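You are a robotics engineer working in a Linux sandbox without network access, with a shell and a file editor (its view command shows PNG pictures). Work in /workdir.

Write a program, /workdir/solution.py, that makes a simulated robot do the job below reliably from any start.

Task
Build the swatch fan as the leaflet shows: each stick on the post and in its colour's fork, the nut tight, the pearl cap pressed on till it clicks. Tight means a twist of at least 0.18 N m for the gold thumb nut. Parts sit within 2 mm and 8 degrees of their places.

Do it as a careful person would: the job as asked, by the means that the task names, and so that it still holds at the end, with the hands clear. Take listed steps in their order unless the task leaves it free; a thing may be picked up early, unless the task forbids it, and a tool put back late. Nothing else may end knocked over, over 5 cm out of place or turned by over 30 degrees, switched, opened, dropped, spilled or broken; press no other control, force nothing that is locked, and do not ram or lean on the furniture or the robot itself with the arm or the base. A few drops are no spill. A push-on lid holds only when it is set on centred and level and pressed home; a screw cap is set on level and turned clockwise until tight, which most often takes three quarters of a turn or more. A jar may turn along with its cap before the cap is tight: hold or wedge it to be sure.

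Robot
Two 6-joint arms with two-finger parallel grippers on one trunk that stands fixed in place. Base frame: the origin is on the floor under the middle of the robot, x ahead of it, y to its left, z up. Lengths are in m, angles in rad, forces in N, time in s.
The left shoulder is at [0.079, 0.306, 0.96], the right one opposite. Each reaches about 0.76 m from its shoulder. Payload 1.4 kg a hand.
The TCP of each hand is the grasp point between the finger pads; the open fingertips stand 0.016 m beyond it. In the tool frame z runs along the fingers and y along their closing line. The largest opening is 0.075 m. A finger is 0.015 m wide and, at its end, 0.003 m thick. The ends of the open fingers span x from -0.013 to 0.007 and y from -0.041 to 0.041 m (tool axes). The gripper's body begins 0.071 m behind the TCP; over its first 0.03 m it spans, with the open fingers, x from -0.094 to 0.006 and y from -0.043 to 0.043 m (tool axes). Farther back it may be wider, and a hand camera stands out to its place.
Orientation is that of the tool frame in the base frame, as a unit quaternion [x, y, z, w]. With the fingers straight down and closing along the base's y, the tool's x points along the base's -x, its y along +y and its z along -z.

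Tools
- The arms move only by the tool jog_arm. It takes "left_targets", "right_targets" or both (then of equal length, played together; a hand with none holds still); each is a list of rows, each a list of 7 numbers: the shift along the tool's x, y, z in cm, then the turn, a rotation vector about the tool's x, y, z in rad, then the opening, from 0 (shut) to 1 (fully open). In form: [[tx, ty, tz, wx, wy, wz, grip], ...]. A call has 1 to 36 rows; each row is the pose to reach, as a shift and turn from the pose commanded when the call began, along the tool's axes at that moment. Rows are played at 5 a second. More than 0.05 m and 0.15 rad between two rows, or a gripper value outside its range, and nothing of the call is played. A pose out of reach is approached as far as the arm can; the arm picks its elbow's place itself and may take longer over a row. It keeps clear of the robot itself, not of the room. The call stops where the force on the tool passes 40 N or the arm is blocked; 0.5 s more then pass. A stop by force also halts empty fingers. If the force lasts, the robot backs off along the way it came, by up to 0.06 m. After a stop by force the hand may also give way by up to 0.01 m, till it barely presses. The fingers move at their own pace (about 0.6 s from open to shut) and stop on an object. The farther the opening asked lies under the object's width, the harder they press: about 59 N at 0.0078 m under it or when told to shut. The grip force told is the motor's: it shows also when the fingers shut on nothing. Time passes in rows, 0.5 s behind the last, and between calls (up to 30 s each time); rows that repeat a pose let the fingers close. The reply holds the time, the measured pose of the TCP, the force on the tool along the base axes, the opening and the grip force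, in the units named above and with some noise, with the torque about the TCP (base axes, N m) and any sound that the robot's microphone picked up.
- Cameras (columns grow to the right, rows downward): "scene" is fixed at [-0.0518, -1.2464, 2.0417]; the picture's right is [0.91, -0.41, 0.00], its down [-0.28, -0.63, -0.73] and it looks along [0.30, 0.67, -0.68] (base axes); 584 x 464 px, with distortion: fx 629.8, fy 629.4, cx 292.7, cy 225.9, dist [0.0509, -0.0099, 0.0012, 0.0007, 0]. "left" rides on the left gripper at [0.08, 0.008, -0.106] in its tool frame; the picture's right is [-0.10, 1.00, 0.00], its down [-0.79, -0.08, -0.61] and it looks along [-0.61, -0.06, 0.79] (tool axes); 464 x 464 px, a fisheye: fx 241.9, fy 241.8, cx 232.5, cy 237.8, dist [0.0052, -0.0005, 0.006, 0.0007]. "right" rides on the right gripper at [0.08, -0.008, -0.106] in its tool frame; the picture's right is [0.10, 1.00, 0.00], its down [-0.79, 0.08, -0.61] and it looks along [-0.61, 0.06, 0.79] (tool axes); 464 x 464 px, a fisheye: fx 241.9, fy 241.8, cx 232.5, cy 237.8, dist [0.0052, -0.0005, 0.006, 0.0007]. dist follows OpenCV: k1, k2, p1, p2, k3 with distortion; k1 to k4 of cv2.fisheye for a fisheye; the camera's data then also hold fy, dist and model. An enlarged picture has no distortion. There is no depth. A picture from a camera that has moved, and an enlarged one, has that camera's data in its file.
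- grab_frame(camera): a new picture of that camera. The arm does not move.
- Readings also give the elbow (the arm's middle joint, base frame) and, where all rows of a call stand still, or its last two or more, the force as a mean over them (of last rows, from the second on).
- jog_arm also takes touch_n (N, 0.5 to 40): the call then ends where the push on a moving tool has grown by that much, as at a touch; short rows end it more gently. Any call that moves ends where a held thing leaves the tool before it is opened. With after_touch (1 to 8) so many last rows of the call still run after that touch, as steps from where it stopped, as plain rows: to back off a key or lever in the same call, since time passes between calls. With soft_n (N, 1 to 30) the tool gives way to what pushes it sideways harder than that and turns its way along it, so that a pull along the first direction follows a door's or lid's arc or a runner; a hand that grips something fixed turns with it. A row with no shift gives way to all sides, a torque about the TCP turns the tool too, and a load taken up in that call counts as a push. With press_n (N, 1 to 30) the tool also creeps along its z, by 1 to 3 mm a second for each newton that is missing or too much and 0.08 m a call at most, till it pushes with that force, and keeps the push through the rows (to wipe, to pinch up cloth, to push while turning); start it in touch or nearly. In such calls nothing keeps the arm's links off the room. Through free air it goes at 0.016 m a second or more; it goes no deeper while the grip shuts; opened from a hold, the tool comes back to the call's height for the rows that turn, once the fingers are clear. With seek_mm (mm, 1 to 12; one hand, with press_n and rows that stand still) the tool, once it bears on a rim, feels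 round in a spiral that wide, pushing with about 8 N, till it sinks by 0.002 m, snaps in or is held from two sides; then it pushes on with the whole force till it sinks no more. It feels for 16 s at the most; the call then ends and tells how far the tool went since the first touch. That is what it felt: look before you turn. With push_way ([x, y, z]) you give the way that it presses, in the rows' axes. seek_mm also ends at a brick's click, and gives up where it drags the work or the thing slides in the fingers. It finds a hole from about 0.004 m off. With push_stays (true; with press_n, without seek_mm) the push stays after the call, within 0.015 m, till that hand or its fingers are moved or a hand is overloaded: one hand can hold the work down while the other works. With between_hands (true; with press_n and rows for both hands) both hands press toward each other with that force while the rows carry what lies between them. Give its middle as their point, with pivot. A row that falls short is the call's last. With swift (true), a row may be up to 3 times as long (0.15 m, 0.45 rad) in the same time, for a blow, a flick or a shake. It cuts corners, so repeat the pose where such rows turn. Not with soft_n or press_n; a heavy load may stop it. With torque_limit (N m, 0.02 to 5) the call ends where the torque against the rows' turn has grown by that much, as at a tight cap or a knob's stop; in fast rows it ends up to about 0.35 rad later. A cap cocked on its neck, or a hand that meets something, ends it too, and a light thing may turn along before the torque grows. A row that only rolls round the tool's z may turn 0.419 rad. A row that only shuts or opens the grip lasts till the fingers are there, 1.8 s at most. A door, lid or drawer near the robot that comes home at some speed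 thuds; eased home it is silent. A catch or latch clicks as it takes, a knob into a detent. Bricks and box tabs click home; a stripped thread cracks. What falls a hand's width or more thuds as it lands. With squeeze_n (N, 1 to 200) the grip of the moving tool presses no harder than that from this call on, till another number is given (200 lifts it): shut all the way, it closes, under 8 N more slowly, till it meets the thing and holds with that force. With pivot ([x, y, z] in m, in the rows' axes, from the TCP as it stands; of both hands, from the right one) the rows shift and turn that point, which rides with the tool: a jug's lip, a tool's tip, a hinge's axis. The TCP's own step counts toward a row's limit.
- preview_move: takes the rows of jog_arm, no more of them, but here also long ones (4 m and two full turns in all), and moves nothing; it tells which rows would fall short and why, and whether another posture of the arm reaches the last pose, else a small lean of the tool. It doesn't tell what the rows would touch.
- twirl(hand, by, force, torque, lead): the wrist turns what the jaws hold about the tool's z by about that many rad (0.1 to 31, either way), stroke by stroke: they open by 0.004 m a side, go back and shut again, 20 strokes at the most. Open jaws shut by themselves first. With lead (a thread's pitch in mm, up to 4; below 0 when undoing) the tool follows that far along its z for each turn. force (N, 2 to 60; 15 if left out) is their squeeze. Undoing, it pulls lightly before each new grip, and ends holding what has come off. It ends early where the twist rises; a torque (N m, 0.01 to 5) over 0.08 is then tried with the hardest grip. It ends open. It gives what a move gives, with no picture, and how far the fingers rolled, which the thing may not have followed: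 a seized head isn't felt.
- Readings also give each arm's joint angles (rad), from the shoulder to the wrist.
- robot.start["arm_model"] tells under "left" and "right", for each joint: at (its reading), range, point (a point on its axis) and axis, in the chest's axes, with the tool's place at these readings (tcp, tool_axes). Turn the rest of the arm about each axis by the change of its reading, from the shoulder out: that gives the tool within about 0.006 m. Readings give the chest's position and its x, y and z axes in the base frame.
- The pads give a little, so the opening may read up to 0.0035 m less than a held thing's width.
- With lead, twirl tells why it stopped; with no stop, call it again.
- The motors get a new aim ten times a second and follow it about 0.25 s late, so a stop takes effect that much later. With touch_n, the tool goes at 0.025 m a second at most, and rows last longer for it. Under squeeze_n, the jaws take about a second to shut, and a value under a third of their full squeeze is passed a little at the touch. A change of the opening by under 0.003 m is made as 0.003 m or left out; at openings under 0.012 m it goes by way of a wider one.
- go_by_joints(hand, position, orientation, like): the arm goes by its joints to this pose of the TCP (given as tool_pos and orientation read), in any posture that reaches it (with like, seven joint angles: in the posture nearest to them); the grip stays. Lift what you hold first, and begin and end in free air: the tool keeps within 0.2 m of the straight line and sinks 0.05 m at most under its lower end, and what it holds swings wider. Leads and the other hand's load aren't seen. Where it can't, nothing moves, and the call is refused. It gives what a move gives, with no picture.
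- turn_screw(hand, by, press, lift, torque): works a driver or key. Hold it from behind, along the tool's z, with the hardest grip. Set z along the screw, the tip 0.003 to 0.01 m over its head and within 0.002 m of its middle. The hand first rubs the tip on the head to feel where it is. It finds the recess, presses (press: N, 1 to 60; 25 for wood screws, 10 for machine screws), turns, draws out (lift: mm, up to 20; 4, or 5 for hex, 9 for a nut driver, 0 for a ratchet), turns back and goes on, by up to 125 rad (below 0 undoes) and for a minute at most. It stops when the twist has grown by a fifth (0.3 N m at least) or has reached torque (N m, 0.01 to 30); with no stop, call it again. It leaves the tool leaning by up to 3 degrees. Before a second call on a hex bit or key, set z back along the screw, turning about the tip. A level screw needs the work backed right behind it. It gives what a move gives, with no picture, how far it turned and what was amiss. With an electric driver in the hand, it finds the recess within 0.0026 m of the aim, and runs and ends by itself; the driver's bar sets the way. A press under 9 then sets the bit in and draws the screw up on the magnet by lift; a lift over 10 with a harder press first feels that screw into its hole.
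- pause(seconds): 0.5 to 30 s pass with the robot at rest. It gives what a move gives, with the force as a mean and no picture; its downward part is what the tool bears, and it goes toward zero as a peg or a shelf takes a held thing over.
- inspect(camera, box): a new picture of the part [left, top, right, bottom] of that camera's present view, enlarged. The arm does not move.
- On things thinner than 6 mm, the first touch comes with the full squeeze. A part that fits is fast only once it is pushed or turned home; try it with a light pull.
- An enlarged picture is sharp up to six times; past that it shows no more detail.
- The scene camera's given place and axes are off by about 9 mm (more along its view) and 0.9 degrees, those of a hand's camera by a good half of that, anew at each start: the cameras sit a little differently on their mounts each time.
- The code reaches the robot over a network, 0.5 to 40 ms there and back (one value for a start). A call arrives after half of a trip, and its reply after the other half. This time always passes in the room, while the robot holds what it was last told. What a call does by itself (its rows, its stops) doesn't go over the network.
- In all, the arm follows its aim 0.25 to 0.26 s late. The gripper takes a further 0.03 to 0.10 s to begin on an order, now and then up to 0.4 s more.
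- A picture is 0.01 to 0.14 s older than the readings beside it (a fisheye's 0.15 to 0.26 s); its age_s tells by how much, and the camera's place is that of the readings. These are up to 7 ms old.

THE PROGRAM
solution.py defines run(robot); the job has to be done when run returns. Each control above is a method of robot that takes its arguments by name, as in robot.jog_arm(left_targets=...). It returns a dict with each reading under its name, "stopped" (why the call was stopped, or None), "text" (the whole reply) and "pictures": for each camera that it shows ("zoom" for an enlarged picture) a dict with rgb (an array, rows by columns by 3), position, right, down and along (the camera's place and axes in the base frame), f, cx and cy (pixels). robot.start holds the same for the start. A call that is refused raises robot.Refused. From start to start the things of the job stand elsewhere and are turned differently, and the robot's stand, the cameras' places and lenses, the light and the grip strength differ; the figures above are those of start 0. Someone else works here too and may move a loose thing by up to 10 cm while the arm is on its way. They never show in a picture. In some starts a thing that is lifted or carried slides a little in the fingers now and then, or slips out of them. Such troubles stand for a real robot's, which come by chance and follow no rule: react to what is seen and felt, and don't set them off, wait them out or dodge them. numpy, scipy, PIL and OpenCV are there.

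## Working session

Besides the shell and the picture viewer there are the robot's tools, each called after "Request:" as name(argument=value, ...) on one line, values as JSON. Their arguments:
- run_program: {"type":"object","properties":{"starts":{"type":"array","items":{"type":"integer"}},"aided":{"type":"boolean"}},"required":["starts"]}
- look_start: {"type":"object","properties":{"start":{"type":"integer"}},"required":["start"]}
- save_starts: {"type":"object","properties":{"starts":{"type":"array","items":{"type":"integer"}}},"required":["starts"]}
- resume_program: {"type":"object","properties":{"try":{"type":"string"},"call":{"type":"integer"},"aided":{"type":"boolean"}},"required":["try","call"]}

Start 0 reads:
time: 0.0
left_tool_pos: [0.2998, 0.3932, 0.9695]
left_orientation: [-0.001, 1.0, 0.007, -0.005]
left_ft_force: [0.1, -0.5, -0.2]
left_wrist_torque: [0.01, -0.02, 0.03]
left_gripper_width: 0.0749
left_finger_force: 0.1
left_joint angles: [-0.307, 0.108, 0.0, 1.756, 1.285, 1.587, -0.307]
left_elbow: [0.106, 0.315, 1.2222]
right_tool_pos: [0.2024, -0.5203, 0.9724]
right_orientation: [0.0, 1.0, -0.009, -0.002]
right_ft_force: [0.4, -0.7, -1.0]
right_wrist_torque: [-0.02, -0.04, 0.03]
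right_gripper_width: 0.0749
right_finger_force: 0.0
right_joint angles: [-0.86, 0.052, 0.0, 1.801, 1.276, 1.585, -0.86]
right_elbow: [0.0819, -0.3261, 1.224]
chest position: [0.0001, -0.0001, 0.9602]
chest axes: [[1.0, 0.0004, 0.0], [-0.0004, 1.0, 0.0], [0.0, 0.0, 1.0]]
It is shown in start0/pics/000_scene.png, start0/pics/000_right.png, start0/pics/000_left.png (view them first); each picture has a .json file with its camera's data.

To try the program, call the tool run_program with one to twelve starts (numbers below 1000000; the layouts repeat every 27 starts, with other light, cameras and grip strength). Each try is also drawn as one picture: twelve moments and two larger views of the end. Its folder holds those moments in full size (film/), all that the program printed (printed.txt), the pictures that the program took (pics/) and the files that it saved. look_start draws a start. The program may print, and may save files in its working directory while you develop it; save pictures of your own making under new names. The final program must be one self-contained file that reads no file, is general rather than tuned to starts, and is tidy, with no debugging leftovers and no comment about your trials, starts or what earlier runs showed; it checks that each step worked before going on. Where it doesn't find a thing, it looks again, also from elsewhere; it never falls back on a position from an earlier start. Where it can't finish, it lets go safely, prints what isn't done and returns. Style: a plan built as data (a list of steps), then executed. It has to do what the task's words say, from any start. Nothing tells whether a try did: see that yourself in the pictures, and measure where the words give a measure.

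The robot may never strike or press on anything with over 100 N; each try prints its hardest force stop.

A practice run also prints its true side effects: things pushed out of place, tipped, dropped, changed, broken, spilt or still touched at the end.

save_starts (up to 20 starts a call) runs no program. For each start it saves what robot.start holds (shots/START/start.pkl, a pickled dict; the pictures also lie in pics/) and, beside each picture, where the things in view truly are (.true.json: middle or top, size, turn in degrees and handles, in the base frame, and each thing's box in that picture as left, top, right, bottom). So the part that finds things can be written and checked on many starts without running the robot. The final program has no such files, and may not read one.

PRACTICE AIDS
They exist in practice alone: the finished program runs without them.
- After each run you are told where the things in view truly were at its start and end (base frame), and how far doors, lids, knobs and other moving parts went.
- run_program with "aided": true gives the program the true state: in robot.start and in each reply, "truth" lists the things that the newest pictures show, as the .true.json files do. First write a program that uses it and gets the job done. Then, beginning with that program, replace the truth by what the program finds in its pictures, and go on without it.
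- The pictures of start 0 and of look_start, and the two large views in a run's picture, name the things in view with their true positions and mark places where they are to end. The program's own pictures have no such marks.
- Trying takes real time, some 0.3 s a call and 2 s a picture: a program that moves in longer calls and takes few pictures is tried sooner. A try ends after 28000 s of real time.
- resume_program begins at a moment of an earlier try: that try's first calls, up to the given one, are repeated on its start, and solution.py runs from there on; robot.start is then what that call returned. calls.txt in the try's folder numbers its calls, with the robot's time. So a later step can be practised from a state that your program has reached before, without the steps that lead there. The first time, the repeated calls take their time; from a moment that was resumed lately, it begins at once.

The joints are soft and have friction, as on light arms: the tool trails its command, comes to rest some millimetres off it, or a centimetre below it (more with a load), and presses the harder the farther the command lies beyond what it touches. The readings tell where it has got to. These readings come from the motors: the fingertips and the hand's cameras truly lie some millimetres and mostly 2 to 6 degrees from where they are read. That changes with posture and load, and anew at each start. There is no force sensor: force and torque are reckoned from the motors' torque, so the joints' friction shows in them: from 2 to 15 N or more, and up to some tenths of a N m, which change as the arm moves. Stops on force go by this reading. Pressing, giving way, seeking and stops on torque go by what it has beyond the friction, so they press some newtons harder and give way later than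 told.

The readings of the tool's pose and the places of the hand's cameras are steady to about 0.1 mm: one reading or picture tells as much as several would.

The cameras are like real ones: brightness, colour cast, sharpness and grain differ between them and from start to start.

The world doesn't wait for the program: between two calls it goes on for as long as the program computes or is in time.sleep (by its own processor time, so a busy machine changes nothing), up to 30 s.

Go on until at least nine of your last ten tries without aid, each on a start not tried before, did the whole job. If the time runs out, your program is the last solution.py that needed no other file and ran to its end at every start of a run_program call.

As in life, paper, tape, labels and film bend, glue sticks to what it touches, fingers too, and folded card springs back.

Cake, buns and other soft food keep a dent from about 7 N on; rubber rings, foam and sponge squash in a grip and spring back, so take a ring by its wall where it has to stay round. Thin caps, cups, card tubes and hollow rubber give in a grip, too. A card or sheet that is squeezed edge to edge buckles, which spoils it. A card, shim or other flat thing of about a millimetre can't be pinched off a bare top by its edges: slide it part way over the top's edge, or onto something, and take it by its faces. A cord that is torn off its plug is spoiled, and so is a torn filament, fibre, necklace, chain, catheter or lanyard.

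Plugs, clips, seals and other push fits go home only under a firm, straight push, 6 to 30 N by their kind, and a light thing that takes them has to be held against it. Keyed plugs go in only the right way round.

```bash
cd /workdir; ls -laR . | head -60; nproc; free -g; python3 -c "import cv2, numpy, scipy; print(cv2.__version__, numpy.__version__, scipy.__version__)"; cat start0/pics/*.json
```

```text
.:
total 16
drwxr-xr-x  4 agent agent 4096 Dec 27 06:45 .
drwxr-xr-x 22 root  root  4096 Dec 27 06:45 ..
drwxr-xr-x  2 agent agent 4096 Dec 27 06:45 pics
drwxr-xr-x  3 agent agent 4096 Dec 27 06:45 start0

./pics:
total 8
drwxr-xr-x 2 agent agent 4096 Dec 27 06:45 .
drwxr-xr-x 4 agent agent 4096 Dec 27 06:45 ..

./start0:
total 12
drwxr-xr-x 3 agent agent 4096 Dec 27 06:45 .
drwxr-xr-x 4 agent agent 4096 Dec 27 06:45 ..
drwxr-xr-x 2 agent agent 4096 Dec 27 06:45 pics

./start0/pics:
total 944
drwxr-xr-x 2 agent agent   4096 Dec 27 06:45 .
drwxr-xr-x 3 agent agent   4096 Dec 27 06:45 ..
-rw-r--r-- 1 agent agent    271 Jan  1  1970 000_left.json
-rw-r--r-- 1 agent agent 248092 Jan  1  1970 000_left.png
-rw-r--r-- 1 agent agent    274 Jan  1  1970 000_right.json
-rw-r--r-- 1 agent agent 311974 Jan  1  1970 000_right.png
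-rw-r--r-- 1 agent agent    276 Jan  1  1970 000_scene.json
-rw-r--r-- 1 agent agent 379599 Jan  1  1970 000_scene.png
2
               total        used        free      shared  buff/cache   available
Mem:               3           0           3           0           0           3
Swap:              0           0           0
4.12.0 2.3.5 1.16.1
{"position": [0.2209, 0.3991, 1.0778], "right": [0.0967, 0.9952, 0.0118], "down": [0.7926, -0.0842, 0.6039], "along": [0.602, -0.049, -0.797], "f": 241.9, "cx": 232.5, "cy": 237.8, "fy": 241.8, "dist": [0.0052, -0.0005, 0.006, 0.0007], "model": "fisheye", "age_s": 0.243}{"position": [0.1226, -0.5256, 1.0789], "right": [-0.0954, 0.9953, -0.0182], "down": [0.7882, 0.0867, 0.6093], "along": [0.608, 0.0438, -0.7927], "f": 241.9, "cx": 232.5, "cy": 237.8, "fy": 241.8, "dist": [0.0052, -0.0005, 0.006, 0.0007], "model": "fisheye", "age_s": 0.198}{"position": [-0.0518, -1.2464, 2.0417], "right": [0.9136, -0.4065, 0.0], "down": [-0.2783, -0.6254, -0.729], "along": [0.2963, 0.666, -0.6845], "f": 629.8, "cx": 292.7, "cy": 225.9, "fy": 629.4, "dist": [0.0509, -0.0099, 0.0012, 0.0007, 0], "model": "radial", "age_s": 0.086}
```

View /workdir/start0/pics/000_scene.png

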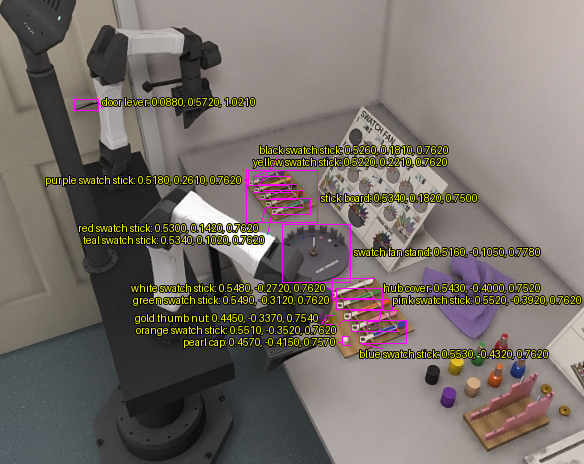

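View /workdir/start0/pics/000_right.png

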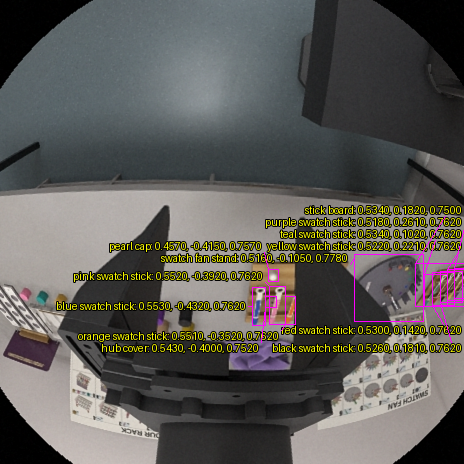

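View /workdir/start0/pics/000_left.png

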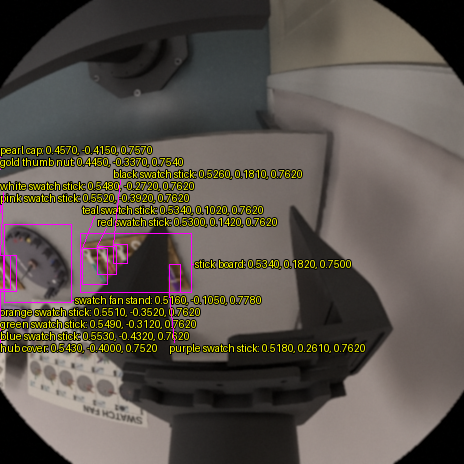

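Request:
save_starts(starts=[0,1,2,3,4,5,6,7,8,9,10,11,12,13,14,15,16,17,18,19])

```text
shots/0: start.pkl, pics/000_scene.true.json, pics/000_right.true.json, pics/000_left.true.json
shots/1: start.pkl, pics/000_scene.true.json, pics/000_right.true.json, pics/000_left.true.json
shots/2: start.pkl, pics/000_scene.true.json, pics/000_right.true.json, pics/000_left.true.json
shots/3: start.pkl, pics/000_scene.true.json, pics/000_right.true.json, pics/000_left.true.json
shots/4: start.pkl, pics/000_scene.true.json, pics/000_right.true.json, pics/000_left.true.json
shots/5: start.pkl, pics/000_scene.true.json, pics/000_right.true.json, pics/000_left.true.json
shots/6: start.pkl, pics/000_scene.true.json, pics/000_right.true.json, pics/000_left.true.json
shots/7: start.pkl, pics/000_scene.true.json, pics/000_right.true.json, pics/000_left.true.json
shots/8: start.pkl, pics/000_scene.true.json, pics/000_right.true.json, pics/000_left.true.json
shots/9: start.pkl, pics/000_scene.true.json, pics/000_right.true.json, pics/000_left.true.json
shots/10: start.pkl, pics/000_scene.true.json, pics/000_right.true.json, pics/000_left.true.json
shots/11: start.pkl, pics/000_scene.true.json, pics/000_right.true.json, pics/000_left.true.json
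shots/12: start.pkl, pics/000_scene.true.json, pics/000_right.true.json, pics/000_left.true.json
shots/13: start.pkl, pics/000_scene.true.json, pics/000_right.true.json, pics/000_left.true.json
shots/14: start.pkl, pics/000_scene.true.json, pics/000_right.true.json, pics/000_left.true.json
shots/15: start.pkl, pics/000_scene.true.json, pics/000_right.true.json, pics/000_left.true.json
shots/16: start.pkl, pics/000_scene.true.json, pics/000_right.true.json, pics/000_left.true.json
shots/17: start.pkl, pics/000_scene.true.json, pics/000_right.true.json, pics/000_left.true.json
shots/18: start.pkl, pics/000_scene.true.json, pics/000_right.true.json, pics/000_left.true.json
shots/19: start.pkl, pics/000_scene.true.json, pics/000_right.true.json, pics/000_left.true.json
```

Request:
save_starts(starts=[20,21,22,23,24,25,26,27,28,29])

```text
shots/20: start.pkl, pics/000_scene.true.json, pics/000_right.true.json, pics/000_left.true.json
shots/21: start.pkl, pics/000_scene.true.json, pics/000_right.true.json, pics/000_left.true.json
shots/22: start.pkl, pics/000_scene.true.json, pics/000_right.true.json, pics/000_left.true.json
shots/23: start.pkl, pics/000_scene.true.json, pics/000_right.true.json, pics/000_left.true.json
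shots/24: start.pkl, pics/000_scene.true.json, pics/000_right.true.json, pics/000_left.true.json
shots/25: start.pkl, pics/000_scene.true.json, pics/000_right.true.json, pics/000_left.true.json
shots/26: start.pkl, pics/000_scene.true.json, pics/000_right.true.json, pics/000_left.true.json
shots/27: start.pkl, pics/000_scene.true.json, pics/000_right.true.json, pics/000_left.true.json
shots/28: start.pkl, pics/000_scene.true.json, pics/000_right.true.json, pics/000_left.true.json
shots/29: start.pkl, pics/000_scene.true.json, pics/000_right.true.json, pics/000_left.true.json
```

```bash
cd /workdir; ls -R shots/0; python3 -c "
import json,pickle
d=json.load(open('shots/0/pics/000_scene.true.json'))
print(json.dumps(d,indent=0)[:200])
for t in (d if isinstance(d,list) else d.values()): print(t)
s=pickle.load(open('shots/0/start.pkl','rb'))
for k,v in s.items():
    if k!='pictures': print(k,v)
    else:
        for c,p in v.items(): print(c,{a:(b if a!='rgb' else b.shape) for a,b in p.items()})
"
```

```text
shots/0:
pics
start.pkl

shots/0/pics:
000_left.json
000_left.png
000_left.true.json
000_right.json
000_right.png
000_right.true.json
000_scene.json
000_scene.png
000_scene.true.json
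{
"time_s": 0.0,
"things": [
{
"name": "swatch fan stand",
"centre": [
0.516,
-0.105,
0.778
],
"size": [
0.204,
0.204,
0.076
],
"yaw": 12.0,
"tilt": 0,
"foot_top_z": [
0.74,
0.816
],
"box": [
282,
224
0.0
[{'name': 'swatch fan stand', 'centre': [0.516, -0.105, 0.778], 'size': [0.204, 0.204, 0.076], 'yaw': 12.0, 'tilt': 0, 'foot_top_z': [0.74, 0.816], 'box': [282, 224, 350, 282]}, {'name': 'red swatch stick', 'centre': [0.53, 0.142, 0.762], 'size': [0.02, 0.134, 0.005], 'yaw': -84.0, 'tilt': 0, 'foot_top_z': [0.76, 0.765], 'box': [265, 190, 303, 207]}, {'name': 'orange swatch stick', 'centre': [0.551, -0.352, 0.762], 'size': [0.02, 0.134, 0.005], 'yaw': -88.0, 'tilt': 0, 'foot_top_z': [0.76, 0.765], 'box': [343, 299, 389, 320]}, {'name': 'yellow swatch stick', 'centre': [0.522, 0.221, 0.762], 'size': [0.02, 0.134, 0.005], 'yaw': -84.0, 'tilt': 0, 'foot_top_z': [0.76, 0.765], 'box': [253, 176, 291, 192]}, {'name': 'green swatch stick', 'centre': [0.549, -0.312, 0.762], 'size': [0.02, 0.134, 0.005], 'yaw': -88.0, 'tilt': 0, 'foot_top_z': [0.76, 0.765], 'box': [336, 288, 382, 309]}, {'name': 'teal swatch stick', 'centre': [0.534, 0.102, 0.762], 'size': [0.02, 0.134, 0.005], 'yaw': -84.0, 'tilt': 0, 'foot_top_z': [0.76, 0.765], 'box': [271, 198, 310, 214]}, {'name': 'blue swatch stick', 'centre': [0.553, -0.432, 0.762], 'size': [0.02, 0.134, 0.005], 'yaw': -88.0, 'tilt': 0, 'foot_top_z': [0.76, 0.765], 'box': [359, 320, 406, 343]}, {'name': 'purple swatch stick', 'centre': [0.518, 0.261, 0.762], 'size': [0.02, 0.134, 0.005], 'yaw': -84.0, 'tilt': 0, 'foot_top_z': [0.76, 0.765], 'box': [248, 170, 285, 185]}, {'name': 'pink swatch stick', 'centre': [0.552, -0.392, 0.762], 'size': [0.02, 0.134, 0.005], 'yaw': -88.0, 'tilt': 0, 'foot_top_z': [0.76, 0.765], 'box': [351, 310, 397,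 331]}, {'name': 'white swatch stick', 'centre': [0.548, -0.272, 0.762], 'size': [0.02, 0.134, 0.005], 'yaw': -88.0, 'tilt': 0, 'foot_top_z': [0.76, 0.765], 'box': [332, 278, 373, 298]}, {'name': 'black swatch stick', 'centre': [0.526, 0.181, 0.762], 'size': [0.02, 0.134, 0.005], 'yaw': -84.0, 'tilt': 0, 'foot_top_z': [0.76, 0.765], 'box': [259, 184, 297, 199]}, {'name': 'hub cover', 'centre': [0.543, -0.4, 0.752], 'size': [0.032, 0.032, 0.008], 'yaw': 86.0, 'tilt': 0, 'foot_top_z': [0.748, 0.756], 'box': [367, 321, 379, 331]}, {'name': 'gold thumb nut', 'centre': [0.445, -0.337, 0.754], 'size': [0.026, 0.026, 0.013], 'yaw': 62.0, 'tilt': 0, 'foot_top_z': [0.748, 0.761], 'box': [325, 315, 333, 324]}, {'name': 'pearl cap', 'centre': [0.457, -0.415, 0.757], 'size': [0.017, 0.017, 0.018], 'yaw': -88.0, 'tilt': 0, 'foot_top_z': [0.748, 0.766], 'box': [342, 336, 349, 345]}, {'name': 'door lever', 'centre': [0.088, 0.572, 1.021], 'handles': [[0.058, 0.494, 1.022]], 'moves': 'turns', 'axis': [0.0, -1.0, 0.0], 'pivot': [0.128, 0.552, 1.02], 'now': -0.0, 'shut_open': [0.0, 40.0], 'box': [74, 99, 98, 110]}, {'name': 'stick board', 'centre': [0.534, 0.182, 0.75], 'size': [0.2, 0.15, 0.02], 'yaw': -84.0, 'tilt': 0, 'foot_top_z': [0.74, 0.76], 'box': [246, 170, 317, 222]}]
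stopped None
text time: 0.0
left_tool_pos: [0.2998, 0.3932, 0.9695]
left_orientation: [-0.001, 1.0, 0.007, -0.005]
left_ft_force: [0.1, -0.5, -0.2]
left_wrist_torque: [0.01, -0.02, 0.03]
left_gripper_width: 0.0749
left_finger_force: 0.1
left_joint angles: [-0.307, 0.108, 0.0, 1.756, 1.285, 1.587, -0.307]
left_elbow: [0.106, 0.315, 1.2222]
right_tool_pos: [0.2024, -0.5203, 0.9724]
right_orientation: [0.0, 1.0, -0.009, -0.002]
right_ft_force: [0.4, -0.7, -1.0]
right_wrist_torque: [-0.02, -0.04, 0.03]
right_gripper_width: 0.0749
right_finger_force: 0.0
right_joint angles: [-0.86, 0.052, 0.0, 1.801, 1.276, 1.585, -0.86]
right_elbow: [0.0819, -0.3261, 1.224]
chest position: [0.0001, -0.0001, 0.9602]
chest axes: [[1.0, 0.0004, 0.0], [-0.0004, 1.0, 0.0], [0.0, 0.0, 1.0]]
time 0.0
left_tool_pos [0.2998, 0.3932, 0.9695]
left_orientation [-0.001, 1.0, 0.007, -0.005]
left_ft_force [0.1, -0.5, -0.2]
left_wrist_torque [0.01, -0.02, 0.03]
left_gripper_width 0.0749
left_finger_force 0.1
left_joint angles [-0.307, 0.108, 0.0, 1.756, 1.285, 1.587, -0.307]
left_elbow [0.106, 0.315, 1.2222]
right_tool_pos [0.2024, -0.5203, 0.9724]
right_orientation [0.0, 1.0, -0.009, -0.002]
right_ft_force [0.4, -0.7, -1.0]
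right_wrist_torque [-0.02, -0.04, 0.03]
right_gripper_width 0.0749
right_finger_force 0.0
right_joint angles [-0.86, 0.052, 0.0, 1.801, 1.276, 1.585, -0.86]
right_elbow [0.0819, -0.3261, 1.224]
chest position [0.0001, -0.0001, 0.9602]
chest axes [[1.0, 0.0004, 0.0], [-0.0004, 1.0, 0.0], [0.0, 0.0, 1.0]]
scene {'position': array([-0.0518, -1.2464,  2.0417]), 'right': array([ 0.9136, -0.4065,  0.    ]), 'down': array([-0.2783, -0.6254, -0.729 ]), 'along': array([ 0.2963,  0.666 , -0.6845]), 'f': 629.8, 'cx': 292.7, 'cy': 225.9, 'fy': 629.4, 'dist': array([ 0.0509, -0.0099,  0.0012,  0.0007,  0.    ]), 'model': 'radial', 'age_s': 0.086, 'rgb': (464, 584, 3)}
right {'position': array([ 0.1226, -0.5256,  1.0789]), 'right': array([-0.0954,  0.9953, -0.0182]), 'down': array([0.7882, 0.0867, 0.6093]), 'along': array([ 0.608 ,  0.0438, -0.7927]), 'f': 241.9, 'cx': 232.5, 'cy': 237.8, 'fy': 241.8, 'dist': array([ 0.0052, -0.0005,  0.006 ,  0.0007]), 'model': 'fisheye', 'age_s': 0.198, 'rgb': (464, 464, 3)}
left {'position': array([0.2209, 0.3991, 1.0778]), 'right': array([0.0967, 0.9952, 0.0118]), 'down': array([ 0.7926, -0.0842,  0.6039]), 'along': array([ 0.602, -0.049, -0.797]), 'f': 241.9, 'cx': 232.5, 'cy': 237.8, 'fy': 241.8, 'dist': array([ 0.0052, -0.0005,  0.006 ,  0.0007]), 'model': 'fisheye', 'age_s': 0.243, 'rgb': (464, 464, 3)}
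arm_model {'left': {'at': [-0.30805, 0.10804, 0.0, 1.75528, 1.28474, 1.58685, -0.30648], 'range': [[-2.58309, 3.01942], [-1.53589, 2.05949], [0.0, 0.0], [0.03491, 3.05433], [-1.53589, 1.53589], [0.03491, 3.10669], [-2.05949, 2.05949]], 'point': [[0.06, 0.3, -0.0409], [0.0791, 0.306, 0.0], [0.0791, 0.306, 0.0], [0.1062, 0.3147, 0.2625], [0.3462, 0.391, 0.2493], [0.3834, 0.4029, 0.175], [0.3454, 0.3914, 0.14]], 'axis': [[0.0, 0.0, -1.0], [-0.3032, 0.9529, 0.0], [0.0, 0.0, 0.0], [-0.3032, 0.9529, 0.0], [-0.3032, 0.9529, 0.0], [0.9529, 0.3032, -0.0063], [0.0109, -0.0135, 0.9999]], 'slides': [False, False, False, False, False, False, False], 'tcp': [0.2999, 0.3931, 0.0095], 'tool_axes': [[-0.9999, -0.0017, 0.0109], [-0.0015, 0.9999, 0.0135], [-0.0109, 0.0135, -0.9999]]}, 'right': {'at': [-0.86097, 0.05236, 0.0, 1.8017, 1.27601, 1.58476, -0.85992], 'range': [[-2.58309, 3.01942], [-1.53589, 2.05949], [0.0, 0.0], [0.03491, 3.05433], [-1.53589, 1.53589], [0.03491, 3.10669], [-2.05949, 2.05949]], 'point': [[0.06, -0.3, -0.0409], [0.0731, -0.3152, 0.0], [0.0731, -0.3152, 0.0], [0.0821, -0.3256, 0.2636], [0.2463, -0.5168, 0.2528], [0.2726, -0.5474, 0.1792], [0.2467, -0.5181, 0.1435]], 'axis': [[0.0, 0.0, 1.0], [0.7584, 0.6517, 0.0], [0.0, 0.0, 0.0], [0.7584, 0.6517, 0.0], [0.7584, 0.6517, 0.0], [-0.6517, 0.7584, -0.0115], [-0.0031, -0.0178, -0.9998]], 'slides': [False, False, False, False, False, False, False], 'tcp': [0.2023, -0.5203, 0.0126], 'tool_axes': [[-1.0, 0.0011, 0.0031], [0.0011, 0.9998, -0.0178], [-0.0031, -0.0178, -0.9998]]}}
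```

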